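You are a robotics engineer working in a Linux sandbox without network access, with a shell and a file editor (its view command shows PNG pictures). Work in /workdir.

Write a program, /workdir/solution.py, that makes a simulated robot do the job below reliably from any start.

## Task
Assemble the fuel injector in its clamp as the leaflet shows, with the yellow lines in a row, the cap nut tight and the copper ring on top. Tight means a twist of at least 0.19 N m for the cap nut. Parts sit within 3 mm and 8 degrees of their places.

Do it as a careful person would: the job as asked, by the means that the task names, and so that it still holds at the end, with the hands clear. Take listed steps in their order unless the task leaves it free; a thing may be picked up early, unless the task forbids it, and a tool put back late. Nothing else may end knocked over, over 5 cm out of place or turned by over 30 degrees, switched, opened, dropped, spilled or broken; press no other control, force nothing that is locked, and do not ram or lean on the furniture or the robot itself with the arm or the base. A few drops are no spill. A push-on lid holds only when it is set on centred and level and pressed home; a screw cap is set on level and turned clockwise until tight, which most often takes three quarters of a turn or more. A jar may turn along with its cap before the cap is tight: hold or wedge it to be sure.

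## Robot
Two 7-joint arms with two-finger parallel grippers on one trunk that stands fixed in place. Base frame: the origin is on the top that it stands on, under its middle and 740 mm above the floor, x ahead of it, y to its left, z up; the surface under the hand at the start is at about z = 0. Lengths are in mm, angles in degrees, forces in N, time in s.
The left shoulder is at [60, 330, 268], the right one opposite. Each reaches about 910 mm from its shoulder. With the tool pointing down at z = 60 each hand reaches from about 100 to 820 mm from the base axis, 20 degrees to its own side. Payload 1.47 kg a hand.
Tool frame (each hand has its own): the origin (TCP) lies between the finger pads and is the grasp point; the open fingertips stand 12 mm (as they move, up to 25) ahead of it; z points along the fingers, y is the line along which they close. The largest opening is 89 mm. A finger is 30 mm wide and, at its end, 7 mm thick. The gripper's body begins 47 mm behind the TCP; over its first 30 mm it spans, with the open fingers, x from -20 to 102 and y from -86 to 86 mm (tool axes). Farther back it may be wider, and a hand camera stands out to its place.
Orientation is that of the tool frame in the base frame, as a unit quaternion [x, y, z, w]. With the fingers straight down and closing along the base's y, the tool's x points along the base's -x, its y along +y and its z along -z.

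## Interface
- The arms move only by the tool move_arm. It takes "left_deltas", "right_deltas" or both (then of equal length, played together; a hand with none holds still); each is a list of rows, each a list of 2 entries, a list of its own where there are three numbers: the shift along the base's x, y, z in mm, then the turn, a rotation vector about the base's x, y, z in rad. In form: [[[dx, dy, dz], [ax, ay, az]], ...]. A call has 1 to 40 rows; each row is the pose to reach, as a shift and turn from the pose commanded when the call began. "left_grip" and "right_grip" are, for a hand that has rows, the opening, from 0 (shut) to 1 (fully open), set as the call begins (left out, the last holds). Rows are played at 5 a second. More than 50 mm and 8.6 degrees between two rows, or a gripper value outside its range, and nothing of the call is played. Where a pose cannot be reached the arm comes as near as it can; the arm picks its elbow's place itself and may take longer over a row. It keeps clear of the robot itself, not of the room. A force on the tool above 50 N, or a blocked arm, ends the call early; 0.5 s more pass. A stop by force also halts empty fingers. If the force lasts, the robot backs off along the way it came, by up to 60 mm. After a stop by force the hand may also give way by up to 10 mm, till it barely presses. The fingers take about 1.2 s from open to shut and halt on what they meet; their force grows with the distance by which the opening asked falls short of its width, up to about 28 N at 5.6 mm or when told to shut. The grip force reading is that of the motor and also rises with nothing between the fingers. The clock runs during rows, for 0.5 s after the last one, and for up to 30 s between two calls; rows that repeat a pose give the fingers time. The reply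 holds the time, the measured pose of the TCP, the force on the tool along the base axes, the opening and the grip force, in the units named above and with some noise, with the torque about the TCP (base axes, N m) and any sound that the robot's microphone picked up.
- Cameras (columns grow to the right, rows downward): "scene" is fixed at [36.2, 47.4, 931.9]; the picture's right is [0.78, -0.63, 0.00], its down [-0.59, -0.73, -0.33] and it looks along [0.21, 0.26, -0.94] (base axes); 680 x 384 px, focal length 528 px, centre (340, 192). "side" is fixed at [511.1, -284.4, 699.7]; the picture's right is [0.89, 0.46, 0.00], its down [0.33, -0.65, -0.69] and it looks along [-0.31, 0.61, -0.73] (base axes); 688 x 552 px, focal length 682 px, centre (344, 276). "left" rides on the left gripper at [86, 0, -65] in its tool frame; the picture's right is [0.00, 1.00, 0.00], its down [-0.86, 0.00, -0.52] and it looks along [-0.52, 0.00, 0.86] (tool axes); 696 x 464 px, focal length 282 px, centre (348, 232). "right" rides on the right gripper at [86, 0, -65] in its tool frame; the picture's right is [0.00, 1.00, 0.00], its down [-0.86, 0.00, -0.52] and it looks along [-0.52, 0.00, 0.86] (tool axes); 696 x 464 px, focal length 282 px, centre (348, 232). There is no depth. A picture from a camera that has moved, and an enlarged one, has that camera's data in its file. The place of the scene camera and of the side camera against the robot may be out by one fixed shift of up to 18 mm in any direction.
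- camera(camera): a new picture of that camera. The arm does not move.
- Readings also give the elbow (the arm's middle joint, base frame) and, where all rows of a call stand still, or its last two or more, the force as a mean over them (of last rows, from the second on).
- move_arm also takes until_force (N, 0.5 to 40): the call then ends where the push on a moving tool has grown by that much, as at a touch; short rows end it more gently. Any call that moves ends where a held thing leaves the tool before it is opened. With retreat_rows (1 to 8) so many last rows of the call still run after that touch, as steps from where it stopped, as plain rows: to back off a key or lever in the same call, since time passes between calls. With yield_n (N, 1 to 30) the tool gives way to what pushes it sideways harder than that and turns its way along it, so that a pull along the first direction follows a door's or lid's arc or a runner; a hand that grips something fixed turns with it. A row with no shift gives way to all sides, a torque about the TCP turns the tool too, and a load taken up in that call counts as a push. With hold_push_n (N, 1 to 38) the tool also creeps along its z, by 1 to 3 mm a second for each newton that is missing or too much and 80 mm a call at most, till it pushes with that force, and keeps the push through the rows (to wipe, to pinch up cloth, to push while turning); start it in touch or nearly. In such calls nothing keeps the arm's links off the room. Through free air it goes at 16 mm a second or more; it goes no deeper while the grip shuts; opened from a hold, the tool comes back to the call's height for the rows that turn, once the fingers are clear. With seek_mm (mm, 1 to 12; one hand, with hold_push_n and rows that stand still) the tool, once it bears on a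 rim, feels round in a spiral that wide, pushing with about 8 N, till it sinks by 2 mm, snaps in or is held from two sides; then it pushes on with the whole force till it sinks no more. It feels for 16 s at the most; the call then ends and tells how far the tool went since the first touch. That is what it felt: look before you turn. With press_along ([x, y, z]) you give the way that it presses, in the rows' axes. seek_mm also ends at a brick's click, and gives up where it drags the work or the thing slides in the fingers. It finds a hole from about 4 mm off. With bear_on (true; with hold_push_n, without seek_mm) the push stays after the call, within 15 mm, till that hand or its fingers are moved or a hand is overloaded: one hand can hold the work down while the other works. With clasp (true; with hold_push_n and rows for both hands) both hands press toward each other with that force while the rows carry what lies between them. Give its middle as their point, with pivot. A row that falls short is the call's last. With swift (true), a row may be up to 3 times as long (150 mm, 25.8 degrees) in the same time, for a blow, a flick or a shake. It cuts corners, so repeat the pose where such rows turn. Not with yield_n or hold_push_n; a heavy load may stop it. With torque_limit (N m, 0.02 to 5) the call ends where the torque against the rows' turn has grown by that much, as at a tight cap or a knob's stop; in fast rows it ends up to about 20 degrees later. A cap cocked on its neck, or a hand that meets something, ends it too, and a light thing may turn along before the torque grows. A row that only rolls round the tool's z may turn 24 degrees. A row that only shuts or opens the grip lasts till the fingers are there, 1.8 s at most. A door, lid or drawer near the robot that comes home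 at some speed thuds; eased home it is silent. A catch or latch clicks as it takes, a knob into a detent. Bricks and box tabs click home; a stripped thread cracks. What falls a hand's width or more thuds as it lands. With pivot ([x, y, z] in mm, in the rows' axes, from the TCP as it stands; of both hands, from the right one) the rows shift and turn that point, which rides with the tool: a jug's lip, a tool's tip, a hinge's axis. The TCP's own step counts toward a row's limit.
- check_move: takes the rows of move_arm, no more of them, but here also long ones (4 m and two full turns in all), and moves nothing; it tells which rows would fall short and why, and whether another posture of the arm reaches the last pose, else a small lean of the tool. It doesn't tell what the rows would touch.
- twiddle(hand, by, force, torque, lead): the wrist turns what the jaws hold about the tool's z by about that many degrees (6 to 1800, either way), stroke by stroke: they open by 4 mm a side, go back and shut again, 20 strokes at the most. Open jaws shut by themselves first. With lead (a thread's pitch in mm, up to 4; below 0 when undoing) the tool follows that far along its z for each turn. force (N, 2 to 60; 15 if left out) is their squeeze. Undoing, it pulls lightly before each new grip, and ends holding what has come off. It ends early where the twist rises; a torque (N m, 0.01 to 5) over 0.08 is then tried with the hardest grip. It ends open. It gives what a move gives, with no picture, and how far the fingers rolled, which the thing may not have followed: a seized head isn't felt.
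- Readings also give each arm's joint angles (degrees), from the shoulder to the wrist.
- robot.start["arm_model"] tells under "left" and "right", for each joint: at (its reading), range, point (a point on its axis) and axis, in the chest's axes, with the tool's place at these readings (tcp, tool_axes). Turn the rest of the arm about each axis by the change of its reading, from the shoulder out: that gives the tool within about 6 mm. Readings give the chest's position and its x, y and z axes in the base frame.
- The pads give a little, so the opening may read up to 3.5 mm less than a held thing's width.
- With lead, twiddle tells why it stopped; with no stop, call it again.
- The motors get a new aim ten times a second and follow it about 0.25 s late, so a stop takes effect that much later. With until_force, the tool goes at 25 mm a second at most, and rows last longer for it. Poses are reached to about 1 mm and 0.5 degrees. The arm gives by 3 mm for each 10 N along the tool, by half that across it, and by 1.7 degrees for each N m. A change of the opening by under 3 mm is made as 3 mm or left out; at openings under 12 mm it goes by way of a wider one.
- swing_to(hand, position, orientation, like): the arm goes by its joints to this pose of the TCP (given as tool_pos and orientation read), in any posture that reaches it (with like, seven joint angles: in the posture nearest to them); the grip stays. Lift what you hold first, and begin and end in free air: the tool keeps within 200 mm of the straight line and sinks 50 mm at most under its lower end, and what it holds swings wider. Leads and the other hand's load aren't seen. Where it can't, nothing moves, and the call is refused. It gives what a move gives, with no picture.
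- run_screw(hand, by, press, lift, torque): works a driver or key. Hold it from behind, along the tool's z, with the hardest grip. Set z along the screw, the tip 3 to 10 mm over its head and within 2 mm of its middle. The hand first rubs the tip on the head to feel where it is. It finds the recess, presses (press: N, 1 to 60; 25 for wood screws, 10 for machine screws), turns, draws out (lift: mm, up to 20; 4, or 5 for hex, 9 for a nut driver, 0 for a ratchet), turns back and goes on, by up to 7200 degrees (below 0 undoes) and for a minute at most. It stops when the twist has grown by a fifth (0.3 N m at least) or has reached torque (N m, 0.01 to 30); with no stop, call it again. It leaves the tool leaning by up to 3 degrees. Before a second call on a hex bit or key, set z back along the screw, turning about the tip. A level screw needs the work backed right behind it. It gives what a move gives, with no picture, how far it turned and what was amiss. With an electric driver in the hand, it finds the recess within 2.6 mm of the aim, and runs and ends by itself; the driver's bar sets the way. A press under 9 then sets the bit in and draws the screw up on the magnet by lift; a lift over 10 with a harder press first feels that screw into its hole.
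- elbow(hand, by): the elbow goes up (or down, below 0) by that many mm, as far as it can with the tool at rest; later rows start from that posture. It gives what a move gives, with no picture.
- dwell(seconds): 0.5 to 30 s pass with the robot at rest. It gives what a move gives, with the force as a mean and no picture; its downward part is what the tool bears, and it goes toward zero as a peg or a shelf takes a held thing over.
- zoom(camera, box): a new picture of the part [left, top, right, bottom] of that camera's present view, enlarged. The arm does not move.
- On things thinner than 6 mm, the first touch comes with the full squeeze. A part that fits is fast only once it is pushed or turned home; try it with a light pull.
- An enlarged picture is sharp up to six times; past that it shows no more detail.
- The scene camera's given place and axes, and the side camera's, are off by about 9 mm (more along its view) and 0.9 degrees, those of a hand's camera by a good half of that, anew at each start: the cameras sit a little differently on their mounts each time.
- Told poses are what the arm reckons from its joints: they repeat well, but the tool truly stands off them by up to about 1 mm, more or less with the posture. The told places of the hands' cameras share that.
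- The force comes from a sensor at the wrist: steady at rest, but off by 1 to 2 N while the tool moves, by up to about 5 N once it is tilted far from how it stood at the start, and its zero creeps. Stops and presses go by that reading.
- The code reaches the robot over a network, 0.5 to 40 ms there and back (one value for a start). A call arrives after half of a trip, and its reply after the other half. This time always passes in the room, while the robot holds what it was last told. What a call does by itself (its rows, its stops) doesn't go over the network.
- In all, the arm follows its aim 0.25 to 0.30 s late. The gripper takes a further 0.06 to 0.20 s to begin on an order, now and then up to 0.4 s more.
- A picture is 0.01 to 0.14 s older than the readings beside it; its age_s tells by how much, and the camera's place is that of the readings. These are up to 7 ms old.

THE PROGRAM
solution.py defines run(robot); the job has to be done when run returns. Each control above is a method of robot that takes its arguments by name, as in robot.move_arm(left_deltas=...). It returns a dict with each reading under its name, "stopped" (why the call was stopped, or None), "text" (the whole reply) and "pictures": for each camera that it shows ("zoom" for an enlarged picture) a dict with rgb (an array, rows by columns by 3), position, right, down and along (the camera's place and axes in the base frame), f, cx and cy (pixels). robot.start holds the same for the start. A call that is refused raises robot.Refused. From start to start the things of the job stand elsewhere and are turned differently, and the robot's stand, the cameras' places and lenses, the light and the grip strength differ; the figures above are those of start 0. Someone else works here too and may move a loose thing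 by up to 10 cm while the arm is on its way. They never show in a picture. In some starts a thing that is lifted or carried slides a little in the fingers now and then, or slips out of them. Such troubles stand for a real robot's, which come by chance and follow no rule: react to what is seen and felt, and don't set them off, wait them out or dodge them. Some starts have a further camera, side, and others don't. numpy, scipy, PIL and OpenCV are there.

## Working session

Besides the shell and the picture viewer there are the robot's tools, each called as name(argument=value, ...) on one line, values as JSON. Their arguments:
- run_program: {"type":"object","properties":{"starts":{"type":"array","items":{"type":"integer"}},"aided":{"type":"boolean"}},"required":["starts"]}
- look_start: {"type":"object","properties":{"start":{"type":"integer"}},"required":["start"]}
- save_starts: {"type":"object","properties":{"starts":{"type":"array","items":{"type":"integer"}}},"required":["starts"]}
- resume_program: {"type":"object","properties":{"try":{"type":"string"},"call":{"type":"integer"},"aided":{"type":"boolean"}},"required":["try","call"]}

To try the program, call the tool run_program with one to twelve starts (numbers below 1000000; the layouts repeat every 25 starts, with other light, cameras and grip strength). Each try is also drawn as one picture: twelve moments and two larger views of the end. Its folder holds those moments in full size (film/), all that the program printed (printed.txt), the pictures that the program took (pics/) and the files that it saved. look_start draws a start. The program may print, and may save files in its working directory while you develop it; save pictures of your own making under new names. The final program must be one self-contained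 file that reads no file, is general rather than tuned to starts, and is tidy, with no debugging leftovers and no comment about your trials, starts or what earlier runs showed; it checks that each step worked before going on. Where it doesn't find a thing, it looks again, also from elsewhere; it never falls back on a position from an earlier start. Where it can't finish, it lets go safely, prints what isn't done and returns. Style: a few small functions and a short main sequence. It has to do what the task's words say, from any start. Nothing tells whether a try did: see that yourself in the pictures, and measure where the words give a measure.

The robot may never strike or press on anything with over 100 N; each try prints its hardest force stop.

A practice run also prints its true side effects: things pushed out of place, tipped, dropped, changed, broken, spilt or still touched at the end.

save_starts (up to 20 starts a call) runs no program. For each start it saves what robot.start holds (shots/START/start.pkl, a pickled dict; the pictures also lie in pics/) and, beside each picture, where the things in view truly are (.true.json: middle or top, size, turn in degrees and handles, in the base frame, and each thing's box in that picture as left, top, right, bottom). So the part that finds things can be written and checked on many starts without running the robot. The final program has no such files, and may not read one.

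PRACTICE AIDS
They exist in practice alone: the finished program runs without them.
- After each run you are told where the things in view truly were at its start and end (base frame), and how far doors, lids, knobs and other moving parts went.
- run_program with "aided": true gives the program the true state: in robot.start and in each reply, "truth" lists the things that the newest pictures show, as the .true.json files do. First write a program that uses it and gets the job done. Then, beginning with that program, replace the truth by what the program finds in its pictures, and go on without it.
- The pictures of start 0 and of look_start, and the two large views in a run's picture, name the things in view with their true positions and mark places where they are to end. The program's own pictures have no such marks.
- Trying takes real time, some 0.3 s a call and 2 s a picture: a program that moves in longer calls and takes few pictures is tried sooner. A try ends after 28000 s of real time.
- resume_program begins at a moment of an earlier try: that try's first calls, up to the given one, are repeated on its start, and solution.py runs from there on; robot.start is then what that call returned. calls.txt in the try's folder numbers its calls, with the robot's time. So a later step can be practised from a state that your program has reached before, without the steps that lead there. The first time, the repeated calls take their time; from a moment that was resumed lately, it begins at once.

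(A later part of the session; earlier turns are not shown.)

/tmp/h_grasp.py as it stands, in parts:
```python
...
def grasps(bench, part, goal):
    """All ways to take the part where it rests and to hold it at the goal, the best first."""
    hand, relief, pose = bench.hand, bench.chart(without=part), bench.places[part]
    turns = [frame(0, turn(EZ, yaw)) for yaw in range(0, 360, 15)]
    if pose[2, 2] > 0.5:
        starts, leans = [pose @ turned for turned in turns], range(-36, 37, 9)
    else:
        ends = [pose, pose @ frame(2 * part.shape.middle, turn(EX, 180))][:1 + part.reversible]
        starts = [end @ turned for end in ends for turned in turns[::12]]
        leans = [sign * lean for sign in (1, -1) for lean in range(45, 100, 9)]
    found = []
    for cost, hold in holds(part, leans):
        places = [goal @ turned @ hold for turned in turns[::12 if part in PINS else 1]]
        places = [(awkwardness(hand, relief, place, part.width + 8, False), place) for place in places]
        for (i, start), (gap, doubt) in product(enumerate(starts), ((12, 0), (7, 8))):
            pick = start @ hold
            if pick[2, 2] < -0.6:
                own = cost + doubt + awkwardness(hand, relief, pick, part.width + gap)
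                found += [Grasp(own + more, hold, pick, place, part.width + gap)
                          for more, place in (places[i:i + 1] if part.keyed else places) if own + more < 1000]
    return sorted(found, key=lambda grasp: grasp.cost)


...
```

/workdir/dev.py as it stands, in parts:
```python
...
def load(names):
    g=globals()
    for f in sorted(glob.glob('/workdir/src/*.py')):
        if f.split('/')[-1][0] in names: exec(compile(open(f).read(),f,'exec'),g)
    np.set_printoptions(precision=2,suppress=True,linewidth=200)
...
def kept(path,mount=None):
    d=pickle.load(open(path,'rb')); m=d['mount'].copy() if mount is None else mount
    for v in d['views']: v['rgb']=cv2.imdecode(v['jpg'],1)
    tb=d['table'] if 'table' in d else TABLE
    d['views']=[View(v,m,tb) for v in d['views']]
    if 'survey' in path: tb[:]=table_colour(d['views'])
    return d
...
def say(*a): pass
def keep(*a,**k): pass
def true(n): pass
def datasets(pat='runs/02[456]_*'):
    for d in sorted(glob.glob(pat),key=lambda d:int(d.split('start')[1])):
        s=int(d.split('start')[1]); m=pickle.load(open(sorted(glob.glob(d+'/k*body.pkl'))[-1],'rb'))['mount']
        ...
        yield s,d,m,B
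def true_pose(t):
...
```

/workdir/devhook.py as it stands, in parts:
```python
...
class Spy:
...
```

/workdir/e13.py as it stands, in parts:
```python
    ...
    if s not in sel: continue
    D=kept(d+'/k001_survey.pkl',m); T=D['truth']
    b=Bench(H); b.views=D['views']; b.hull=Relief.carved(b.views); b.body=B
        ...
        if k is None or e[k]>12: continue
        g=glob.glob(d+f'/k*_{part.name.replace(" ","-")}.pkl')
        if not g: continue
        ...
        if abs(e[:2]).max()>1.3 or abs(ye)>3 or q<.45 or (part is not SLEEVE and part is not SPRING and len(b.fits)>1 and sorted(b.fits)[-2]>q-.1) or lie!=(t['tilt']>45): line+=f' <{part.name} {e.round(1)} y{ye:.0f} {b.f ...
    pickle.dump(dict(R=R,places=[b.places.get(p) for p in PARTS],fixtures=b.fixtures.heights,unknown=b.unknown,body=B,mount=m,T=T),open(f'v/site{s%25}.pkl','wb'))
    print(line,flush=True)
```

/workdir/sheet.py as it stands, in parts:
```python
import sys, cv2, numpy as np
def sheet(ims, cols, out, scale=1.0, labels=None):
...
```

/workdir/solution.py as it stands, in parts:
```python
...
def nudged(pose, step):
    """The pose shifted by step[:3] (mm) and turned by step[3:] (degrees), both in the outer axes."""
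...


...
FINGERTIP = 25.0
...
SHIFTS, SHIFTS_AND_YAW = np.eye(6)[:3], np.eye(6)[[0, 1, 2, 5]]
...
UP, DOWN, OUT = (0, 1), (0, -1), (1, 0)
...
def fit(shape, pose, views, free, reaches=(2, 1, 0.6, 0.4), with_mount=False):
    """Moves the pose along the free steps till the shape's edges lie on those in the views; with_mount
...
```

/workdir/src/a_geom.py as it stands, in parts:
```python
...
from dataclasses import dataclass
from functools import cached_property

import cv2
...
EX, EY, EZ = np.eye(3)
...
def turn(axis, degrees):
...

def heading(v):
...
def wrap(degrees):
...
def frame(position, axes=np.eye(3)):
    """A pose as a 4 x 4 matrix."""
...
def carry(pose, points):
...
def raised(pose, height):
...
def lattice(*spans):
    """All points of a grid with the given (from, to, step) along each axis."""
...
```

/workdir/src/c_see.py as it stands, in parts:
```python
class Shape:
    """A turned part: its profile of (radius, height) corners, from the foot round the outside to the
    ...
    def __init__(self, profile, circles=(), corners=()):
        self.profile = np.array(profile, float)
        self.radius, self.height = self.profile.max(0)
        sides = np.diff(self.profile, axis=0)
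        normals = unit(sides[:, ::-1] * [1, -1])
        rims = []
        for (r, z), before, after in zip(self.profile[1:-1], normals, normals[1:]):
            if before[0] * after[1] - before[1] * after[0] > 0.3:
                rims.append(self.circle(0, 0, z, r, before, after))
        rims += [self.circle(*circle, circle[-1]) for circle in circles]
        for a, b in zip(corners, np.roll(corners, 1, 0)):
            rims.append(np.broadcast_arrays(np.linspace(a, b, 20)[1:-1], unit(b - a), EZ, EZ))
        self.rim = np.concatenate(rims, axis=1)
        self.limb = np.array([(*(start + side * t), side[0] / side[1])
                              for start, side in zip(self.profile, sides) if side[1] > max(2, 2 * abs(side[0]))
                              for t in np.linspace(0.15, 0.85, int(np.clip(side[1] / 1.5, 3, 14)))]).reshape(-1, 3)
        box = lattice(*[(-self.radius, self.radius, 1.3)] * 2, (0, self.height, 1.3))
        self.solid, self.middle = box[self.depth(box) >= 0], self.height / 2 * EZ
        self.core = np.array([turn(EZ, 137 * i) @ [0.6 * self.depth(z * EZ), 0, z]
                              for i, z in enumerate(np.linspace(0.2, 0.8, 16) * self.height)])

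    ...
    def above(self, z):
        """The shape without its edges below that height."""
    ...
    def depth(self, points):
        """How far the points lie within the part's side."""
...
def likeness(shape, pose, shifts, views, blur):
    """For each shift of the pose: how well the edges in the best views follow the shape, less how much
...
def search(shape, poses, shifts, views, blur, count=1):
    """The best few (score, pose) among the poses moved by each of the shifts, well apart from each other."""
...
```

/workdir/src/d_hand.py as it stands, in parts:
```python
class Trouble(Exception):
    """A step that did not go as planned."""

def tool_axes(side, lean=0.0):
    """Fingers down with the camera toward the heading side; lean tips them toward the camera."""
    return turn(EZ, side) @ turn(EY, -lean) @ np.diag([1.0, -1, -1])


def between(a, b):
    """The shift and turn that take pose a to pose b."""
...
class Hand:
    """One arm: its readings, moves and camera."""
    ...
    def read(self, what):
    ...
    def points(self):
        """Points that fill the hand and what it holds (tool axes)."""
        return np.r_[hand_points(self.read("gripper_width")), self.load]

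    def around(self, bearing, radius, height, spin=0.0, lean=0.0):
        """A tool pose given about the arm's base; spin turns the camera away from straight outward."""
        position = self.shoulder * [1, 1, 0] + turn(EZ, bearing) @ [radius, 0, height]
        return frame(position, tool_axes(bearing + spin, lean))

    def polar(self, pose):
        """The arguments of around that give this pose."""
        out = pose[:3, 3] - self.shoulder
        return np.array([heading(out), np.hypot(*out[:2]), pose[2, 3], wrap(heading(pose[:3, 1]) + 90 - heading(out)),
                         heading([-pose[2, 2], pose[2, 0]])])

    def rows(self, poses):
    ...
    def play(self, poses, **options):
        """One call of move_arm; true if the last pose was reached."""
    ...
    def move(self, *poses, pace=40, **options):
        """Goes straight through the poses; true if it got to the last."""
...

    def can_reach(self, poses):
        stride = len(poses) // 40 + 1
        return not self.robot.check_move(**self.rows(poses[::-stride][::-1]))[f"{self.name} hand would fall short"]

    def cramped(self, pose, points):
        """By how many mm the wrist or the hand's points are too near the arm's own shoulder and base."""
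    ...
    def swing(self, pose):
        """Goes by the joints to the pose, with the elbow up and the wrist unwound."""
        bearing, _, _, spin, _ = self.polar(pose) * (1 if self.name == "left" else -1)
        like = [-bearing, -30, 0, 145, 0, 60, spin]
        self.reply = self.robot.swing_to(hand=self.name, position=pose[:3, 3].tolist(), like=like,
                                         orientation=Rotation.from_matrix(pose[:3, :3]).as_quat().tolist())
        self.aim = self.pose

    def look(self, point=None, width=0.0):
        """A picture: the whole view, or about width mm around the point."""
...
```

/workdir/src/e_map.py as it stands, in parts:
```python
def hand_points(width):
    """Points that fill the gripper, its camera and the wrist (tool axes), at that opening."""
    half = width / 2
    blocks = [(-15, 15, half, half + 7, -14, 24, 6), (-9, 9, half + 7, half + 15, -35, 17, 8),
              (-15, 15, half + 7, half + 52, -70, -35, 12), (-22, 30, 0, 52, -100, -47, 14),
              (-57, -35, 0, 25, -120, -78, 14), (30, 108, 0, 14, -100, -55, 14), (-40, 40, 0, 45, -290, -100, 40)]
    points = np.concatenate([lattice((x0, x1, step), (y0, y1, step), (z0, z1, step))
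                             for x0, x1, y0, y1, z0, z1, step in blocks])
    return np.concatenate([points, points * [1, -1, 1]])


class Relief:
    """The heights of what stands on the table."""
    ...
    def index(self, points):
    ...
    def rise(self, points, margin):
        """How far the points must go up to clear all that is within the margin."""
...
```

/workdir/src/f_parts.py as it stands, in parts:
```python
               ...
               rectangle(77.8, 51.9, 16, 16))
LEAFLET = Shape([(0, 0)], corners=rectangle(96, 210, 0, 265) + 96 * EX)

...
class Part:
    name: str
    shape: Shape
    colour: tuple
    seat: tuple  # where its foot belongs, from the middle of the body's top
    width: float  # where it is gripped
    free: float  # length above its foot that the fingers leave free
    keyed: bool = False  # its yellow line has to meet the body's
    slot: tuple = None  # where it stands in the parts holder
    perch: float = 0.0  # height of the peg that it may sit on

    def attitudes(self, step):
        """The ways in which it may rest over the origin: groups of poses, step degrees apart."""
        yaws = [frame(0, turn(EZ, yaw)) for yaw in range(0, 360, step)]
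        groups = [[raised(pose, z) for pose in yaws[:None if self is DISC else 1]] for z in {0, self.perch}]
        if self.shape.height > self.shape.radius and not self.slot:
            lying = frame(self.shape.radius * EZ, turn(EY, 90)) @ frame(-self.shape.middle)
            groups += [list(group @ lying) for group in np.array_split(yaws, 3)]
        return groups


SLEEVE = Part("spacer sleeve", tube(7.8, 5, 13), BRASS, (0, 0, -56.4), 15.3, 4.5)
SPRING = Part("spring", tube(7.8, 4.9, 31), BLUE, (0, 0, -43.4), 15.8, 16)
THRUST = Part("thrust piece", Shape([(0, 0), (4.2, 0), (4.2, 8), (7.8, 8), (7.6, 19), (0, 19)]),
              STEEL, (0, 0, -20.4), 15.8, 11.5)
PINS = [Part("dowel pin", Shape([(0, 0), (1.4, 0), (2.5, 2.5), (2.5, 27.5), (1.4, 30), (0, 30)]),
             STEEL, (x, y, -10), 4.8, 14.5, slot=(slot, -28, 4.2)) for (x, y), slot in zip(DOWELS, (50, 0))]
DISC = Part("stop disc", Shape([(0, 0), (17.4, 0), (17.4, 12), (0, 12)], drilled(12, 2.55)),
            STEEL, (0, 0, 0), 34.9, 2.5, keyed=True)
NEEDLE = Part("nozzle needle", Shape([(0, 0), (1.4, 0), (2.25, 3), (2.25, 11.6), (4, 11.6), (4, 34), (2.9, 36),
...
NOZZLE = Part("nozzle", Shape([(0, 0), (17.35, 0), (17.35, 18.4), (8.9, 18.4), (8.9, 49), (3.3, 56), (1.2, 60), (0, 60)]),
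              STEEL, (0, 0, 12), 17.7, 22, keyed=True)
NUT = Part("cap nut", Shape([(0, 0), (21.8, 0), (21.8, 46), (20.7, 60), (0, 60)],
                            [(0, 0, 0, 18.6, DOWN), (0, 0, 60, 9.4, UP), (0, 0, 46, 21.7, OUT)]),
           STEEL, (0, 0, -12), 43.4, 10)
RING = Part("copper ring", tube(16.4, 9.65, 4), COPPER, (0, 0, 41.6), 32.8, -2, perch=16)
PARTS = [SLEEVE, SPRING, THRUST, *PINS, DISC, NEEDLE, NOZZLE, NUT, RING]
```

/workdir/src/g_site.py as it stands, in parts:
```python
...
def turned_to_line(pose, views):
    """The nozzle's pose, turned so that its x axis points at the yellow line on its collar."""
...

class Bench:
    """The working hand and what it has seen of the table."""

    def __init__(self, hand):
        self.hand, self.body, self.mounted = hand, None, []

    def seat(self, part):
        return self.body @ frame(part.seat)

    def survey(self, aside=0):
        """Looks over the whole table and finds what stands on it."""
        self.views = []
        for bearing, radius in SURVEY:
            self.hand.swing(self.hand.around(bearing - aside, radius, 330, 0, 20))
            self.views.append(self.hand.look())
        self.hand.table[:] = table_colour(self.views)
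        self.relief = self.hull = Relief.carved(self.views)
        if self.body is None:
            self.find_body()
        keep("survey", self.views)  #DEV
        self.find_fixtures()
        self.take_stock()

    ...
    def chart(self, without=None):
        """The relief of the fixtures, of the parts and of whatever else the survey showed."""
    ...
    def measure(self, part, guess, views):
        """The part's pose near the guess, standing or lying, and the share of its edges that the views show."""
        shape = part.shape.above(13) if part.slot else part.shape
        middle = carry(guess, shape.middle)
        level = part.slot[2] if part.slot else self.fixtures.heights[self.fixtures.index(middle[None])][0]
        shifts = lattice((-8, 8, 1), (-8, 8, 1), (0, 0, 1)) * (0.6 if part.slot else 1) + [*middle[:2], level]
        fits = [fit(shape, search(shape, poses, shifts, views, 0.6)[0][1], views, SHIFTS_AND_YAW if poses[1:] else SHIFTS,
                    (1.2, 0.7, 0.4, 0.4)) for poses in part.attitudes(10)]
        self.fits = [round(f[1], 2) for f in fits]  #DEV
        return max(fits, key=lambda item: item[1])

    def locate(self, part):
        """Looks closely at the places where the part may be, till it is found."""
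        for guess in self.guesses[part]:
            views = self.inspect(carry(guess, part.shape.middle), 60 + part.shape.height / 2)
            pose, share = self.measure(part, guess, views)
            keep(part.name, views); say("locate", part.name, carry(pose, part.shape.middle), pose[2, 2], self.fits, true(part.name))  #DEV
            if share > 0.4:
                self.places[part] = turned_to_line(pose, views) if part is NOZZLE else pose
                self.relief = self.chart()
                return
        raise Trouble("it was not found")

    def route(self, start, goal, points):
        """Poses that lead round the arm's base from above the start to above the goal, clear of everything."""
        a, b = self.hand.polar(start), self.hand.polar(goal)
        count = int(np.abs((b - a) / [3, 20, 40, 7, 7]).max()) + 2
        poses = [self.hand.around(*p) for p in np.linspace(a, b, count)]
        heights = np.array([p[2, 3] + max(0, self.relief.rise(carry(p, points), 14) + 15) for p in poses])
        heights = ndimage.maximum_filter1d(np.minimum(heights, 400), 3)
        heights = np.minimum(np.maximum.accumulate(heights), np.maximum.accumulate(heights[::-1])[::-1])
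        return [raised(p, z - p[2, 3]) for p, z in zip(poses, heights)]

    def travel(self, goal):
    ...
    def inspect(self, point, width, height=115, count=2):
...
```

```bash
cd /workdir && cp /tmp/h_grasp.py src/ && python - <<'E'
p='src/g_site.py'; s=open(p).read()
s=s.replace('''class Bench:''','''def turned_to_hexagon(pose, views):
    """The lying cap nut's pose, with its z axis toward the end that has the grooves and the hexagon."""
    return max([pose, pose @ NUT.shape.flip], key=lambda end: likeness(NUT_GROOVES, end, np.zeros((1, 3)), views, 0.6))


class Bench:''')
s=s.replace('''        return max(fits, key=lambda item: item[1])
''','''        return max(fits, key=lambda item: item[1] + likeness(shape, item[0], np.zeros((1, 3)), views, 0.6))
''')
open(p,'w').write(s)
p='src/c_see.py'; s=open(p).read()
s=s.replace("        self.core =","        self.flip = frame(2 * self.middle, turn(EX, 180))\n        self.core =")
open(p,'w').write(s)
p='src/h_grasp.py'; s=open(p).read()
s=s.replace("frame(2 * part.shape.middle, turn(EX, 180))][:1 + part.reversible]","part.shape.flip][:1 + (part in (SLEEVE, SPRING, *PINS))]")
open(p,'w').write(s)
p='src/f_parts.py'; s=open(p).read()
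s=s.replace("LEAFLET = ","NUT_GROOVES = Shape([(0, 0)], [(0, 0, z, 21.7, OUT) for z in (35.5, 36.5, 46, 47, 48)])\nLEAFLET = ").replace(", (0, 0, 46, 21.7, OUT)]","]").replace("43.4, 10)","43.4, 15)").replace("34.9, 2.5,","34.9, 2,").replace("32.8, -2,","32.8, -2.5,")
open(p,'w').write(s)
p='src/a_geom.py'; s=open(p).read(); s=s.replace('import cached_property\n','import cache, cached_property\nfrom itertools import product\n'); open(p,'w').write(s)
p='src/e_map.py'; s=open(p).read(); s=s.replace('def hand_points','@cache\ndef hand_points').replace("-14, 24, 6)","-14, FINGERTIP, 6)"); open(p,'w').write(s)
E
cat > e15.py <<'E'
import dev; dev.load('abcdefgh'); from dev import *
class H: shoulder=np.array([60,330,268.])
sel=[int(a) for a in sys.argv[1:]]
for s,d,m,B in datasets():
    if s not in sel: continue
    S=pickle.load(open(f'v/site{s%25}.pkl','rb')); m=S['mount']; kept(d+'/k001_survey.pkl',m)
    get=lambda part:kept(glob.glob(d+f'/k*_{part.name.replace(" ","-")}.pkl')[0],m)['views']
    V=get(NUT); p=S['places'][8]; q=turned_to_hexagon(p,V); S['places'][8]=q; pickle.dump(S,open(f'v/site{s%25}.pkl','wb'))
    b=Bench(H); b.fixtures=Relief(S['fixtures']); o=[]
    if s%3==0:
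      for a,c in ((NOZZLE,DISC),(DISC,NOZZLE),(NUT,NOZZLE),(THRUST,NOZZLE),(THRUST,RING),(THRUST,SLEEVE),(DISC,RING),(THRUST,DISC),(THRUST,NUT)):
        o.append(round(b.measure(a,frame(np.array(S['T'][c.name][0]['centre'])-a.shape.middle),get(c))[1],2))
    print(s,round(wrap(heading(q[:3,2])-S['T']['cap nut'][0]['yaw']+90)),*[round(likeness(NUT_GROOVES,e,np.zeros((1,3)),V,.6)[0],2) for e in (q,q@NUT.shape.flip)],o or '',end='; ')
E
./par e15.py $(seq 25 49); python - <<'E'
import pickle,numpy as np
np.set_printoptions(precision=2,suppress=True)
R=[pickle.load(open(f'/workdir/v/site{i}.pkl','rb'))['R'] for i in range(25)]
print()
for n in R[20]:
    L=[r[n] for r in R if n in r]; e=np.array([l[0] for l in L])
    print(n,'mean',e.mean(0),'sd',e.std(0),'yaw sd %.1f'%np.std([(l[1]+90)%180-90 for l in L]),'share',np.sort([l[2] for l in L])[[0,1,2,12]])
E
```

```text
26 0 0.09 0.05 ; 28 2 0.02 -0.03 ; 30 -179 0.01 -0.01 [0.28, 0.19, 0.08, 0.22, 0.39, 0.5, 0.25, 0.17, 0.29]; 32 -180 0.07 0.06 ; 34 180 0.08 0.04 ; 36 1 0.09 0.05 [0.26, 0.23, 0.07, 0.21, 0.34, 0.57, 0.23, 0.21, 0.26]; 38 -180 0.07 0.04 ; 40 179 0.01 0.01 ; 42 180 0.04 0.01 [0.28, 0.25, 0.08, 0.22, 0.36, 0.53, 0.27, 0.19, 0.21]; 44 -1 0.14 0.06 ; 46 1 0.1 0.04 ; 48 0 0.05 -0.01 [0.24, 0.22, 0.08, 0.24, 0.29, 0.56, 0.26, 0.13, 0.21]; 25 0 0.08 0.05 ; 27 -180 0.02 -0.02 [0.23, 0.26, 0.12, 0.24, 0.36, 0.47, 0.19, 0.17, 0.3]; 29 1 0.05 0.02 ; 31 0 0.07 0.02 ; 33 2 0.16 0.04 [0.19, 0.26, 0.09, 0.26, 0.28, 0.36, 0.28, 0.18, 0.18]; 35 180 0.05 0.04 ; 37 -179 0.06 0.06 ; 39 0 0.06 0.01 [0.25, 0.23, 0.07, 0.31, 0.41, 0.5, 0.22, 0.21, 0.22]; 41 179 0.02 0.0 ; 43 0 0.16 0.12 ; 45 -1 0.03 -0.02 [0.27, 0.26, 0.07, 0.24, 0.37, 0.49, 0.2, 0.2, 0.27]; 47 -180 0.0 -0.02 ; 49 0 0.15 0.07 ; 
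spacer sleeve mean [ 0.04 -0.1  -0.35] sd [0.57 0.39 0.37] yaw sd 0.2 share [0.69 0.74 0.83 0.87]
spring mean [-0.1  -0.01 -1.15] sd [0.68 0.45 0.47] yaw sd 0.4 share [0.37 0.63 0.72 0.78]
thrust piece mean [-0.07  0.08  0.08] sd [0.44 0.47 0.31] yaw sd 0.0 share [0.58 0.62 0.66 0.71]
dowel pin mean [-0.04 -0.22  0.55] sd [0.48 0.36 0.48] yaw sd 0.0 share [0.49 0.53 0.59 0.67]
stop disc mean [-0.14 -0.09  0.58] sd [0.43 0.44 0.3 ] yaw sd 0.3 share [0.66 0.67 0.79 0.91]
nozzle needle mean [ 0.01 -0.06  0.07] sd [0.47 0.38 0.39] yaw sd 0.0 share [0.48 0.5  0.55 0.64]
nozzle mean [-0.08 -0.06 -0.3 ] sd [0.36 0.47 0.48] yaw sd 1.2 share [0.51 0.55 0.58 0.64]
cap nut mean [-0.23  0.05  0.31] sd [0.59 0.55 0.49] yaw sd 0.7 share [0.3  0.34 0.35 0.43]
copper ring mean [-0.22  0.05  0.1 ] sd [0.45 0.57 0.35] yaw sd 0.0 share [0.7  0.72 0.73 0.89]
```

```bash
cd /workdir && cat > e16.py <<'E'
import dev; dev.load('abcdefgh'); from dev import *
P=[]; zs=np.arange(6,54.1,.5); C=[Shape([(0, 0)], [(0, 0, z, 21.7, OUT)]) for z in zs]
for s,d,m,B in datasets():
    S=pickle.load(open(f'v/site{s%25}.pkl','rb')); m=S['mount']
    V=kept(glob.glob(d+f'/k*_cap-nut.pkl')[0],m)['views']; p=S['places'][8]
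    if abs(wrap(heading(p[:3,2])-S['T']['cap nut'][0]['yaw']+90))>90: p=p@NUT.shape.flip
    S['places'][8]=p; pickle.dump(S,open(f'v/site{s%25}.pkl','wb'))
    P.append([likeness(c,p,np.zeros((1,3)),V,.3)[0] for c in C])
P=np.array(P); print(*['%g:%d'%(z,100*v) for z,v in zip(zs,P.mean(0)) if abs(v)>.04])
a=np.maximum(P,0); print(np.c_[a[:,zs>33].sum(1),a[:,zs<27].sum(1)].T)
E
python e16.py
```

```text
9.5:4 10:4 27.5:-6 28:-11 28.5:-9 29:13 29.5:48 30:60 30.5:48 31:10 31.5:-19 32:-26 32.5:-18 33:9 33.5:46 34:59 34.5:47 35:9 35.5:-19 36:-26 36.5:-19 37:9 37.5:47 38:60 38.5:50 39:14 39.5:-10 40:-11 40.5:-7 46:-4 46.5:-5 47:6 47.5:30 48:36 48.5:17 49.5:-4
[[4.01 4.81 3.88 4.47 5.2  4.3  5.28 5.75 4.48 4.82 4.16 4.97 4.35 4.28 4.89 4.31 4.14 5.17 6.08 4.83 4.33 5.3  4.35 4.69 5.53]
 [1.65 1.47 0.69 0.02 0.77 0.94 0.67 2.45 1.25 2.83 1.69 1.78 1.81 2.23 0.26 0.59 1.06 1.6  3.68 2.28 0.21 1.42 0.5  0.39 2.7 ]]
```

```bash
cd /workdir && python - <<'E'
p='src/g_site.py'; s=open(p).read()
s=s.replace('''    return max([pose, pose @ NUT.shape.flip], key=lambda end: likeness(NUT_GROOVES, end, np.zeros((1, 3)), views, 0.6))''',
'''    shifts = np.outer(np.arange(-2, 2.1, 0.4), pose[:3, 2])
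    return search(NUT_GROOVES, [pose, pose @ NUT.shape.flip], shifts, views, 0.3)[0][1]''')
a=s.index('    def locate('); b=s.index('    def route(')
s=s[:a]+'''    def locate(self, part):
        """Looks closely at the places where the part may be, till it is found."""
        loose = {other: pose for other, pose in self.places.items() if other is not part and other not in self.mounted}
        mistaken = [pose for other, pose in loose.items() if {part, other} == {DISC, NOZZLE}]
        for guess in self.guesses[part] + mistaken:
            views = self.inspect(carry(guess, part.shape.middle), 60 + part.shape.height / 2)
            pose, share = self.measure(part, guess, views)
            keep(part.name, views); say("locate", part.name, carry(pose, part.shape.middle), pose[2, 2], self.fits, true(part.name))  #DEV
            if share > part.sure:
                if part is NOZZLE:
                    pose = turned_to_line(pose, views)
                self.places[part] = turned_to_hexagon(pose, views) if part is NUT else pose
                for other in loose:
                    if np.linalg.norm(loose[other][:2, 3] - pose[:2, 3]) < 8:
                        del self.places[other]
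                self.relief = self.chart()
                return
        raise Trouble("it was not found")

'''+s[b:]
open(p,'w').write(s)
p='src/f_parts.py'; s=open(p).read()
s=s.replace("(35.5, 36.5, 46, 47, 48)","(34, 38, 48)").replace("(21.8, 46)","(21.8, 48)")
s=s.replace("    keyed: bool","    sure: float = 0.42  # share of its edges that a close look has to show\n    keyed: bool")
s=s.replace("15.8, 16)","15.8, 16, 0.27)").replace("43.4, 15)","43.4, 15, 0.22)").replace("17.7, 22,","17.7, 22, 0.37,").replace("4.8, 14.5,","4.8, 14.5, 0.35,").replace("8, 23,","8, 23, 0.35,")
open(p,'w').write(s)
E
cat > e17.py <<'E'
import dev; dev.load('abcdefgh'); from dev import *
class R: start=pickle.load(open('shots/0/start.pkl','rb'))
def bench(s):
    S=pickle.load(open(f'v/site{s%25}.pkl','rb')); R.start=pickle.load(open(f'shots/{s%25}/start.pkl','rb'))
    b=Bench(Hand(R,'left')); b.body=S['body']; b.fixtures=Relief(S['fixtures']); b.unknown=S['unknown']; b.places=dict(zip(PARTS,S['places']))
    if s%25==0:
        for p in (DISC,NOZZLE): b.places[p]=true_pose(S['T'][p.name][0])
        b.unknown=0
    return b
if __name__=='__main__':
  for s in map(int,sys.argv[1:]):
    b=bench(s); o=[]; t0=time.time()
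    for part in PARTS:
        G=grasps(b,part,b.seat(part) if part.seat[2]+part.free>0 and part is not RING else raised(b.body,max(1-part.free,part.seat[2]+3)))
        if not G: o.append(part.name[-6:]+' NONE r%d'%b.hand.polar(b.places[part])[1])
        elif G[0].cost>(32 if part is NUT else 20): g=G[0]; o.append('%s %d r%d %d/%d>%d/%d'%(part.name[-6:],g.cost,b.hand.polar(g.pick)[1],*np.rint(b.hand.polar(g.pick)[3:]),*np.rint(b.hand.polar(g.place)[3:])))
        b.places[part]=b.seat(part)
    print(s,'R%d'%b.hand.polar(b.body)[1],' | '.join(o),'t%d'%(time.time()-t0),flush=True)
E
./par e17.py $(seq 0 24)
```

```text
1 R208 ap nut NONE r126 t5
3 R161 sleeve 34 r165 52/-27>-5/-27 | spring 33 r454 -36/0>77/90 | nozzle 23 r102 7/-27>-122/-27 t5
5 R135 t5
7 R185 sleeve 47 r297 -26/0>68/90 t5
9 R232 ap nut NONE r185 t6
11 R308 sleeve NONE r263 t5
13 R299 t5
15 R319 ap nut 34 r406 121/0>-26/90 t6
17 R300 t6
19 R229 t6
21 R228 t6
23 R210 ap nut 88 r149 -74/-18>49/72 t6
0 R261 t5
2 R302 t5
4 R289 ap nut 36 r568 1/45>-6/-45 t6
6 R299 sleeve 26 r243 -136/0>-5/0 t5
8 R248 sleeve 38 r321 60/0>-46/90 | piece 26 r314 64/0>3/0 | ap nut NONE r141 t5
10 R184 ap nut NONE r190 t5
12 R278 t5
14 R290 t5
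16 R347 t6
18 R242 t5
20 R242 ap nut 39 r338 -42/0>-87/-90 t6
22 R235 sleeve 31 r338 158/0>1/0 | ap nut 203 r146 61/-9>-47/81 t6
24 R222 p disc 24 r105 -10/-27>111/-27 t5
```

```bash
cd /workdir && cat > e18.py <<'E'
from e17 import *
ims=[]
for a in sys.argv[1:]:
    s,part=a.split(':'); part=eval(part); b=bench(int(s)); h=b.chart().heights; c=carry(b.places[part],part.shape.middle)
    im=cv2.applyColorMap(np.uint8(np.clip(h*2.5,0,255)),cv2.COLORMAP_TURBO); im[(b.unknown>0)&(np.indices(h.shape).sum(0)%2==0)]=255
    ij=lambda p:(p[:2]-Relief.CORNER)[::-1]/2
    im=cv2.resize(cv2.getRectSubPix(im,(131,131),tuple(np.rint(ij(c)))),None,fx=3,fy=3,interpolation=cv2.INTER_NEAREST)
    cv2.arrowedLine(im,(196,196),tuple((196+45*b.places[part][:2,2][::-1]).astype(int)),(255,255,255),2)
    ims.append(np.ascontiguousarray(im[::-1,::-1]))
sheet(ims,3,'v/a.png',labels=sys.argv[1:])
E
python e18.py 1:NUT 8:NUT 9:NUT 10:NUT 22:NUT 11:SLEEVE
```

```text
(no output)
```

View /workdir/v/a.png

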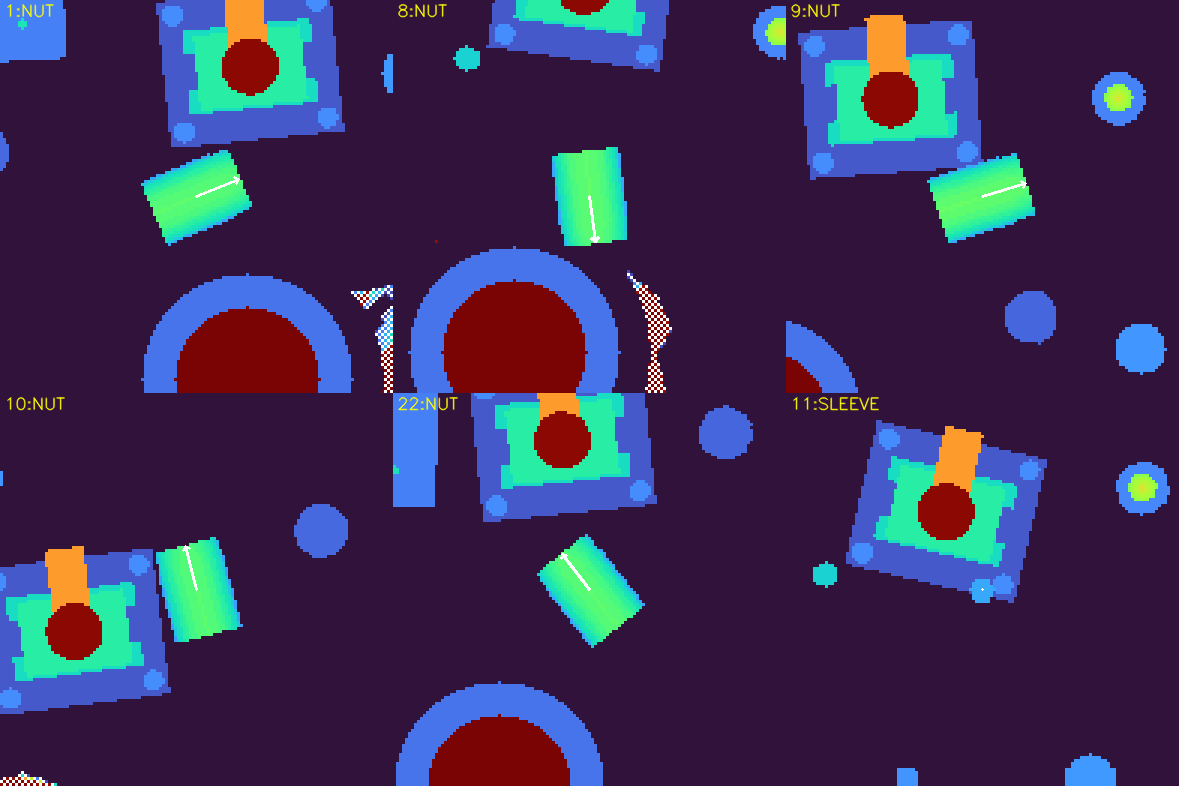

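```bash
cd /workdir && python - <<'E'
p='src/d_hand.py'; s=open(p).read()
s=s.replace('''def tool_axes(side, lean=0.0):
    """Fingers down with the camera toward the heading side; lean tips them toward the camera."""
    return turn(EZ, side) @ turn(EY, -lean) @ np.diag([1.0, -1, -1])''','''def tool_axes(side, lean=0.0, roll=0.0):
    """Fingers down with the camera toward the heading side; lean tips them toward the camera, roll across it."""
    return turn(EZ, side) @ turn(EX, roll) @ turn(EY, -lean) * [1, -1, -1]''')
s=s.replace("spin=0.0, lean=0.0):","spin=0.0, lean=0.0, roll=0.0):").replace("tool_axes(bearing + spin, lean))","tool_axes(bearing + spin, lean, roll))")
s=s.replace('''        return np.array([heading(out), np.hypot(*out[:2]), pose[2, 3], wrap(heading(pose[:3, 1]) + 90 - heading(out)),
                         heading([-pose[2, 2], pose[2, 0]])])''','''        side, roll, pitch = Rotation.from_matrix(pose[:3, :3] * [1, -1, -1]).as_euler("ZXY", degrees=True)
        return np.array([heading(out), np.hypot(*out[:2]), pose[2, 3], wrap(side - heading(out)), -pitch, roll])''')
s=s.replace('hand_points(self.read("gripper_width"))','hand_points(round(self.read("gripper_width")))')
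s=s.replace('''        return not self.robot.check_move(**self.rows(poses[::-stride][::-1]))[f"{self.name} hand would fall short"]''',
'''        reply = self.robot.check_move(**self.rows(poses[::-stride][::-1]))
        say("  check", self.polar(poses[-1]).round(), str({k: v for k, v in reply.items() if "short" in k})[:170])  #DEV
        return not reply[f"{self.name} hand would fall short"]''')
open(p,'w').write(s)
p='src/a_geom.py'; s=open(p).read(); s=s.replace('from itertools import product\n','from itertools import product\n'); open(p,'w').write(s)
E
cat > src/h_grasp.py <<'E'
TURNS = [frame(0, turn(EZ, yaw)) for yaw in range(0, 360, 15)]


@dataclass
class Grasp:
    cost: float
    opening: float
    pick: np.ndarray  # the tool where it takes the part
    place: np.ndarray  # the tool where it lets go
    held: np.ndarray  # the part in the tool's axes


def holds(part, leans):
    """Ways for the pads to lie on the part, as (cost, the tool's pose in the part's axes)."""
    line = np.outer(np.arange(max(part.free, 0) + 0.25, part.shape.height, 0.5), EZ)
    line = line[np.abs(part.shape.depth(line) - part.width / 2) < 0.6]
    for lean, aside, higher in product(leans, (-24, -20, -15, -10, -5, 5, 10, 15, 20, 24), (0, 0.13, 0.27)):
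        axes = tool_axes(0, lean)
        lowest = axes @ [-15 if lean > 0 else 15, 0, FINGERTIP]
        hold = frame([aside, 0, part.free + higher * len(line)] - lowest, axes)
        x, _, z = carry(np.linalg.inv(hold), line).T
        touched = np.hypot(np.maximum(np.abs(x) - 11, 0), np.maximum(np.abs(z - 6) - 15, 0)) < 4
        share = touched.sum() / min(len(line), 56)
        if share > 0.4:
            yield 60 * max(0, 1 - share) + 0.4 * abs(x[touched].mean()) + 0.3 * abs(lean) + 20 * higher, hold


def awkwardness(hand, relief, pose, opening, with_fingers):
    """A cost for how near the hand is to the things around it and to the ends of its reach."""
    points, (spin, _, roll) = hand_points(opening), hand.polar(pose)[3:]
    placed, in_finger = carry(pose, points), points[:, 2] > -34
    cost = 5 * hand.cramped(pose, points) + (spin / 45) ** 2 + 0.4 * abs(roll)
    for margin, weight in ((2, 1000), (4, 30), (8, 10), (14, 4)):
        cost += weight * (relief.rise(placed[~in_finger], margin + 4) > -4
                          or with_fingers and relief.rise(placed[in_finger], margin) > -0.9)
    return cost


def grasps(bench, part, goals):
    """The ways to take the part where it rests and to bring it to one of the (cost, pose) goals, the best first."""
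    hand, relief, pose = bench.hand, bench.chart(without=part), bench.places[part]
    ends = [pose, pose @ part.shape.flip][:1 + (part in (SLEEVE, SPRING, *PINS))]
    leans = [lean for lean in range(-126, 127, 9) if (abs(lean) < 40) == (pose[2, 2] > 0.5)]
    waiting = []
    for least, hold in sorted(holds(part, leans), key=lambda item: item[0]):
        while waiting and waiting[-1].cost < least:
            yield waiting.pop()
        known = {}
        for end, grip, (gap, doubt) in product(ends, TURNS @ hold, ((12, 0), (7, 8))):
            pick = end @ grip
            if pick[2, 2] > -0.55 or abs(pick[2, 1]) > 0.55:
                continue
            cost = least + doubt + awkwardness(hand, relief, pick, part.width + gap, True)
            for more, goal in goals * (cost < 300):
                place = goal @ grip
                key = tuple(place.round(2).flat)
                if key not in known:
                    known[key] = awkwardness(hand, relief, place, part.width + 8, False)
                more += known[key] + 100 * (part in PINS) * abs(place[:3, 1] @ bench.body[:3, 0])
                waiting += [Grasp(cost + more, part.width + gap, pick, place, np.linalg.inv(grip))] * (cost + more < 300)
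        waiting.sort(key=lambda grasp: -grasp.cost)
    yield from reversed(waiting)


def plan(bench, part, goals):
    """The best grasp whose two ends the arm can reach, or None."""
    hand, asked = bench.hand, {}

    def reaches(end, pose):
        key = (end, *np.rint(hand.polar(pose)[3:] / [15, 9, 15]))
        if key not in asked and len(asked) < 80:
            asked[key] = hand.can_reach([*bench.route(hand.aim, pose, hand_points(part.width)), pose])
        return asked.get(key)

    return next((g for g in grasps(bench, part, goals) if reaches("pick", g.pick) and reaches("place", g.place)), None)


def seat_goals(bench, part):
    """Where the part is let go: on its seat, or as near to it as the fingers can follow."""
    seat = bench.seat(part)
    pads = lattice((-12, 12, 4), (0, 6, 2), (0, 0, 1)) + [0, part.width / 2 + 2, part.free]
    seat = raised(seat, max(0, max(bench.relief.rise(carry(seat @ t, pads), 0) for t in TURNS[::6]) + 1.3))
    return [(0, seat @ turned) for turned in TURNS[:1 if part.keyed else None]]


def table_goals(bench, part):
    """The part as it rests now, but on a free spot, and best turned so that it is easy to take again."""
    room = ndimage.distance_transform_edt(bench.chart(without=part).heights == 0) * Relief.CELL
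    spots = np.array([bench.hand.around(bearing, radius, 0.5) for bearing, radius in lattice((-70, 70, 4), (290, 400, 15))])
    spot, pose = spots[room[bench.relief.index(spots[:, :3, 3])].argmax()], bench.places[part]
    below = np.r_[carry(pose, part.shape.middle)[:2], carry(pose, part.shape.solid)[:, 2].min()]
    goals = spot * [1, -1, -1, 1] @ TURNS @ frame(-below) @ pose
    return [(20 + 20 * spot[:2, 0] @ (goal[:2, 0] - goal[:2, 2]), goal) for goal in goals]
E
sed -i 's/goals \* (cost < 300)/goals if cost < 300 else ()/; s/waiting += \[Grasp(cost + more, part.width + gap, pick, place, np.linalg.inv(grip))\] \* (cost + more < 300)/if cost + more < 300:\n                    waiting.append(Grasp(cost + more, part.width + gap, pick, place, np.linalg.inv(grip)))/' src/h_grasp.py
python - <<'E'
p='/workdir/e17.py'; s=open(p).read()
a=s.index("        G=grasps"); b=s.index("        b.places[part]=b.seat")
s=s[:a]+'''        for k in range(2):
            b.relief=b.chart(); goals=seat_goals(b,part); g=next(grasps(b,part,goals),None); re=g is None
            if s==0: o.append('%.1f'%(goals[0][1][2,3]-100.4))
            if re: g=next(grasps(b,part,table_goals(b,part)),None)
            if not g: o.append(part.name[-6:]+' NONE r%d'%b.hand.polar(b.places[part])[1]); break
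            if re or k or g.cost>(34 if part is NUT else 26): o.append('%s%s %d r%d %d/%d/%d>%d/%d'%('RELAY '*re,part.name[-6:],g.cost,b.hand.polar(g.pick)[1],*np.rint(b.hand.polar(g.pick)[3:]),*np.rint(b.hand.polar(g.place)[3:5])))
            if not re: break
            b.places[part]=g.place@g.held
'''+s[b:]
open(p,'w').write(s)
E
./par e17.py $(seq 0 24) | grep -v '^[0-9]* R[0-9]* t[0-9]$'
```

```text
1 R208 RELAY ap nut 158 r130 92/-27/15>156/-27 | ap nut 20 r299 -21/-27/0>54/63 t2
3 R161 sleeve 40 r173 49/-9/0>-4/-9 | spring 33 r454 -36/0/0>77/90 | nozzle 26 r102 7/-27/0>-122/-27 t2
7 R185 sleeve 37 r297 -26/0/0>67/90 t1
9 R232 ap nut 38 r222 -25/-9/15>45/81 t1
11 R308 sleeve 81 r259 3/9/0>-3/9 t2
23 R210 ap nut 50 r148 -68/-27/15>-50/63 t1
0 R261 -3.6 | -15.1 | -10.6 | -10.0 | -10.0 | 0.0 | 0.4 | 12.0 | -12.0 | 51.8 t1
6 R299 sleeve 26 r243 -136/0/0>-5/0 t1
8 R248 sleeve 38 r321 60/0/0>-46/90 | piece 26 r314 64/0/0>3/0 | ap nut 59 r120 37/0/30>-83/-90 t2
10 R184 ap nut 53 r221 31/0/30>64/90 t1
22 R235 sleeve 60 r336 158/0/0>1/0 | ap nut 50 r149 -116/0/-15>-69/-90 t2
24 R222 p disc 30 r108 -10/-18/0>110/-18 t1
```

```bash
cd /workdir && python - <<'E'
p='src/h_grasp.py'; s=open(p).read()
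a=s.index('    """Where the part is let go'); b=s.index("def table_goals")
s=s[:a]+'''    return [(0, raised(bench.seat(part), part.drop) @ turned) for turned in TURNS[:1 if part.keyed else None]]


'''+s[b:]
open(p,'w').write(s)
p='src/f_parts.py'; s=open(p).read()
s=s.replace("    keyed: bool","    drop: float = 0.0  # height over its seat at which it is let go\n    keyed: bool")
s=s.replace("15.3, 4.5)","15.3, 4.5, drop=52.8)").replace("16, 0.27)","16, 0.27, drop=28.5)").replace("15.8, 11.5)","15.8, 11.5, drop=9.8)").replace("(0, 0, -12), 43.4, 15, 0.22)","(0, 0, -18.4), 43.4, 15, 0.22, drop=6.4)").replace("-2.5, perch","-2.5, drop=3.5, perch")
open(p,'w').write(s)
p='src/g_site.py'; s=open(p).read()
s=s.replace("[3, 20, 40, 7, 7]","[3, 20, 40, 7, 7, 7]")
open(p,'w').write(s)
p='src/d_hand.py'; s=open(p).read()
s=s.replace("bearing, _, _, spin, _ =","bearing, _, _, spin, *_ =")
s=s.replace('''    def can_reach(''','''    def home_in(self, pose):
        """Takes out what the arm is off a pose that it has just gone to."""
        for _ in range(3):
            miss = between(self.pose, pose)
            if np.linalg.norm(miss[:2]) < 0.35:
                break
            self.play([nudged(self.aim, 0.7 * miss)])

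    def can_reach(''')
open(p,'w').write(s)
E
cat > src/i_job.py <<'E'
def check_hold(hand, part):
    if not -2.5 < hand.read("gripper_width") - part.width < 1.5:
        raise Trouble("it is not held properly")


def pick(bench, part, grasp):
    """Takes the part and lifts it; gives its pose in the tool's axes."""
    hand, pose = bench.hand, bench.places[part]
    fingertips = carry(grasp.pick, hand_points(grasp.opening))[:, 2].min()
    hover = raised(grasp.pick, carry(pose, part.shape.solid)[:, 2].max() + 12 - fingertips)
    hand.grip(grasp.opening)
    bench.travel(hover)
    view = hand.look(carry(pose, part.shape.middle), 60 + part.shape.height / 2)
    seen, share = fit(part.shape.above(13 if part.slot else -1), pose, [view], SHIFTS[:2], (1.5, 0.8, 0.5))
    keep("hover", [view]); say(" hover", share, (seen - pose)[:2, 3], hand.polar(grasp.pick), hand.polar(grasp.place)[3:], grasp.cost)  #DEV
    if share < 0.6 * part.sure:
        raise Trouble("it is no longer where it was")
    if not hand.move(grasp.pick, pace=4, until_force=6):
        raise Trouble("the fingers met something on the way down")
    hand.home_in(grasp.pick)
    hand.grip(0)
    check_hold(hand, part)
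    off = between(np.eye(4), np.linalg.inv(grasp.pick) @ hand.pose) * [1, 0, 1, 0, 1, 0]
    held = np.linalg.inv(nudged(np.eye(4), off)) @ grasp.held
    say(" gripped", hand.read("gripper_width"), off, hand.read("contact_force"), hand.robot.n)  #DEV
    del bench.places[part]
    bench.relief, hand.load = bench.chart(), carry(held, part.shape.rim[0])
    hand.move(hover, pace=8)
    check_hold(hand, part)
    return held


def lower(hand, part, place):
    """Lowers the held part to the place; where it meets a rim it is lifted and tried a little aside."""
    level = nudged(hand.aim, [0, 0, place[2, 3] - hand.pose[2, 3], 0, 0, 0])
    for i in range(20):
        aside = frame(turn(EZ, 137.5 * i) @ EX * 0.5 * np.sqrt(i)) @ level
        if i:
            hand.play([raised(aside, hand.pose[2, 3] - aside[2, 3] + 4)])
        hand.move(aside, pace=2.5, until_force=5)
        say("  peck", between(place, hand.pose), hand.read("contact_force"), hand.read("gripper_width"), true(part.name))  #DEV
        check_hold(hand, part)
        if hand.pose[2, 3] < place[2, 3] + 1.5:
            return
    raise Trouble("it would not go in")


def press(hand, place):
    """Pushes a pin home in short steps, and steers against the arm's sideways give."""
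    aim = hand.aim
    for _ in range(16):
        force, miss = np.array(hand.read("contact_force")), between(hand.pose, place)
        say("  press", -miss, force, true("dowel pin"))  #DEV
        if force[2] > 16 or miss[2] > 0.8:
            break
        aim = nudged(aim, [*(0.2 * force[:2] + 0.7 * miss[:2]), -2, 0, 0, 0])
        hand.play([aim])
        hand.aim = aim


def release(bench, part, pose):
    bench.hand.grip(part.width + 8)
    bench.hand.load = bench.hand.load[:0]
    bench.places[part] = pose
    bench.relief = bench.chart()


def mount(bench, part):
    """Finds the part, takes it and sets it in its place."""
    hand = bench.hand
    bench.locate(part)
    grasp = plan(bench, part, seat_goals(bench, part))
    if grasp is None:
        grasp = plan(bench, part, table_goals(bench, part))
        if grasp is None:
            raise Trouble("the fingers cannot get at it")
        held = pick(bench, part, grasp)
        bench.travel(raised(grasp.place, 10))
        hand.move(grasp.place, pace=2.5, until_force=4)
        release(bench, part, hand.pose @ held)
        bench.guesses[part] = [bench.places[part]]
        bench.locate(part)
        grasp = plan(bench, part, seat_goals(bench, part))
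    held = pick(bench, part, grasp)
    place = grasp.place @ grasp.held @ np.linalg.inv(held)
    entry = raised(place, bench.relief.rise(carry(place, hand.load), 10) + 4)
    bench.travel(entry)
    hand.home_in(entry)
    check_hold(hand, part)
    keep("held", [hand.look(carry(hand.pose @ held, part.shape.middle), 90)], tool=hand.pose, held=held, body=bench.body); say(" entry", carry(hand.pose @ held, part.shape.middle), true(part.name), hand.robot.n)  #DEV
    lower(hand, part, raised(place, 6) if part in PINS else place)
    if part in PINS:
        press(hand, place)
    release(bench, part, bench.seat(part))
    bench.mounted.append(part)
    hand.move(raised(hand.aim, 15), pace=8)
    bench.travel(bench.route(hand.aim, hand.aim, hand_points(89))[0])
    hand.grip(89)
    top = carry(bench.seat(part), 2 * part.shape.middle); top[2] = max(top[2], 100); keep("set", bench.inspect(top, 90, 70), body=bench.body); say(" set", true(part.name), hand.robot.n)  #DEV


def tighten(bench):
    hand = bench.hand
    bearing, radius = hand.polar(bench.body)[:2]
    hand.grip(NUT.width + 14)
    pose = hand.around(bearing, radius, 135)
    bench.travel(raised(pose, 50))
    hand.move(pose, pace=5, until_force=6)
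    hand.home_in(pose)
    for _ in range(3):
        hand.reply = hand.robot.twiddle(hand=hand.name, by=1800, force=25, torque=0.25, lead=1.5)
        hand.aim = hand.pose
        say(" twiddle", hand.reply["fingers rolled"], hand.pose[:3, 3], true("cap nut"), true("nozzle"), true("stop disc"), hand.robot.n)  #DEV
        if hand.reply["stopped"]:
            break
E
cat > t.py <<'E'
def run(robot):
    robot=Spy(robot); R=Hand(robot,'right'); R.swing(frame([300,-400,330],tool_axes(0)))
    b=Bench(Hand(robot,'left')); b.survey()
    try:
        for part in PARTS:
            mount(b,part)
            if part is NUT: tighten(b)
    except Trouble as e: say('TROUBLE',part.name,e,b.hand.polar(b.hand.pose),b.hand.reply['text'][-300:])
    say('real',time.time()-T0,robot.n)
E
cat src/*.py devhook.py t.py > solution.py; python -c "import solution"; rm -f log.txt
```

```text
(no output)
```

run_program(starts=[42], aided=true)

```text
start 42: the program crashed; ended at 75 s after 31 calls; force stops 0; side effects: none; picture: runs/027_start42/film.png
truly, at the start (base frame, mm): spacer sleeve middle [472.0, 514.0, 7.0], turned 8.0 degrees; spring middle [308.0, 562.0, 16.0], turned 143.0 degrees; thrust piece middle [225.0, 348.0, 10.0], turned -143.0 degrees; dowel pin middle [346.0, 423.0, 19.0], turned -100.0 degrees; dowel pin middle [337.0, 373.0, 19.0], turned -100.0 degrees; stop disc middle [482.0, 303.0, 6.0], turned -51.0 degrees; nozzle needle middle [355.0, 472.0, 31.0], turned -100.0 degrees; nozzle middle [248.0, 292.0, 30.0], turned -70.0 degrees; copper ring middle [361.0, 128.0, 18.0], turned -91.0 degrees; cap nut middle [464.0, 129.0, 22.0], turned -46.0 degrees; parts holder middle [373.0, 418.0, 14.0], turned -100.0 degrees; ring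 peg middle [361.0, 128.0, 11.0], turned -91.0 degrees; valve bonnet middle [342.0, -155.0, 23.0], turned -94.0 degrees; injector leaflet middle [634.0, 241.0, 133.0], turned -93.0 degrees; corroded disc middle [449.0, -203.0, 37.0], turned -94.0 degrees
truly, at the end (base frame, mm): spacer sleeve middle [472.0, 514.0, 7.0], turned 8.0 degrees; spring middle [308.0, 562.0, 16.0], turned 143.0 degrees; thrust piece middle [225.0, 348.0, 10.0], turned -143.0 degrees; dowel pin middle [346.0, 423.0, 19.0], turned -100.0 degrees; dowel pin middle [337.0, 373.0, 19.0], turned -100.0 degrees; stop disc middle [482.0, 303.0, 6.0], turned -51.0 degrees; nozzle needle middle [355.0, 472.0, 31.0], turned -100.0 degrees; nozzle middle [248.0, 292.0, 30.0], turned -70.0 degrees; copper ring middle [361.0, 128.0, 18.0], turned -91.0 degrees; cap nut middle [464.0, 129.0, 22.0], turned -46.0 degrees; parts holder middle [373.0, 418.0, 14.0], turned -100.0 degrees; injector leaflet middle [634.0, 241.0, 133.0], turned -93.0 degrees; new disc middle [323.0, -289.0, 37.0], turned -94.0 degrees; valve leaflet middle [593.0, -483.0, 133.0], turned -94.0 degrees; corroded disc middle [449.0, -203.0, 37.0], turned -94.0 degrees; valve bonnet middle [342.0, -155.0, 23.0], turned -94.0 degrees
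Traceback (most recent call last):
  File "solution.py", line 976, in run
    mount(b,part)
    ~~~~~^^^^^^^^
  File "solution.py", line 904, in mount
    grasp = plan(bench, part, seat_goals(bench, part))
  File "solution.py", line 818, in plan
    return next((g for g in grasps(bench, part, goals) if reaches("pick", g.pick) and reaches("place", g.place)), None)
  File "solution.py", line 818, in <genexpr>
    return next((g for g in grasps(bench, part, goals) if reaches("pick", g.pick) and reaches("place", g.place)), None)
                                                          ~~~~~~~^^^^^^^^^^^^^^^^
  File "solution.py", line 815, in reaches
    asked[key] = hand.can_reach([*bench.route(hand.aim, pose, hand_points(part.width)), pose])
                 ~~~~~~~~~~~~~~^^^^^^^^^^^^^^^^^^^^^^^^^^^^^^^^^^^^^^^^^^^^^^^^^^^^^^^^^^^^^^^
  File "solution.py", line 373, in can_reach
    return not reply[f"{self.name} hand would fall short"]
               ~~~~~^^^^^^^^^^^^^^^^^^^^^^^^^^^^^^^^^^^^^^
KeyError: 'left hand would fall short'
```

```bash
cd /workdir && ./lg 220 | sed 's/\.0\([],)]\)/\1/g' | tr -d "(),'"
```

```text
body [350.84 256.24 100.4 ] 176.03 0.98 [-0.4 4.66 2.77 -0.33 -0.21 -0.09]
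locate spacer sleeve [470.65 513.97 6.28] 1.0 [0.83 0.33 0.37 0.36] [[472 514 7] 0 8]
 check [ 24. 450. 29. 6. -0. 0.] {}
```

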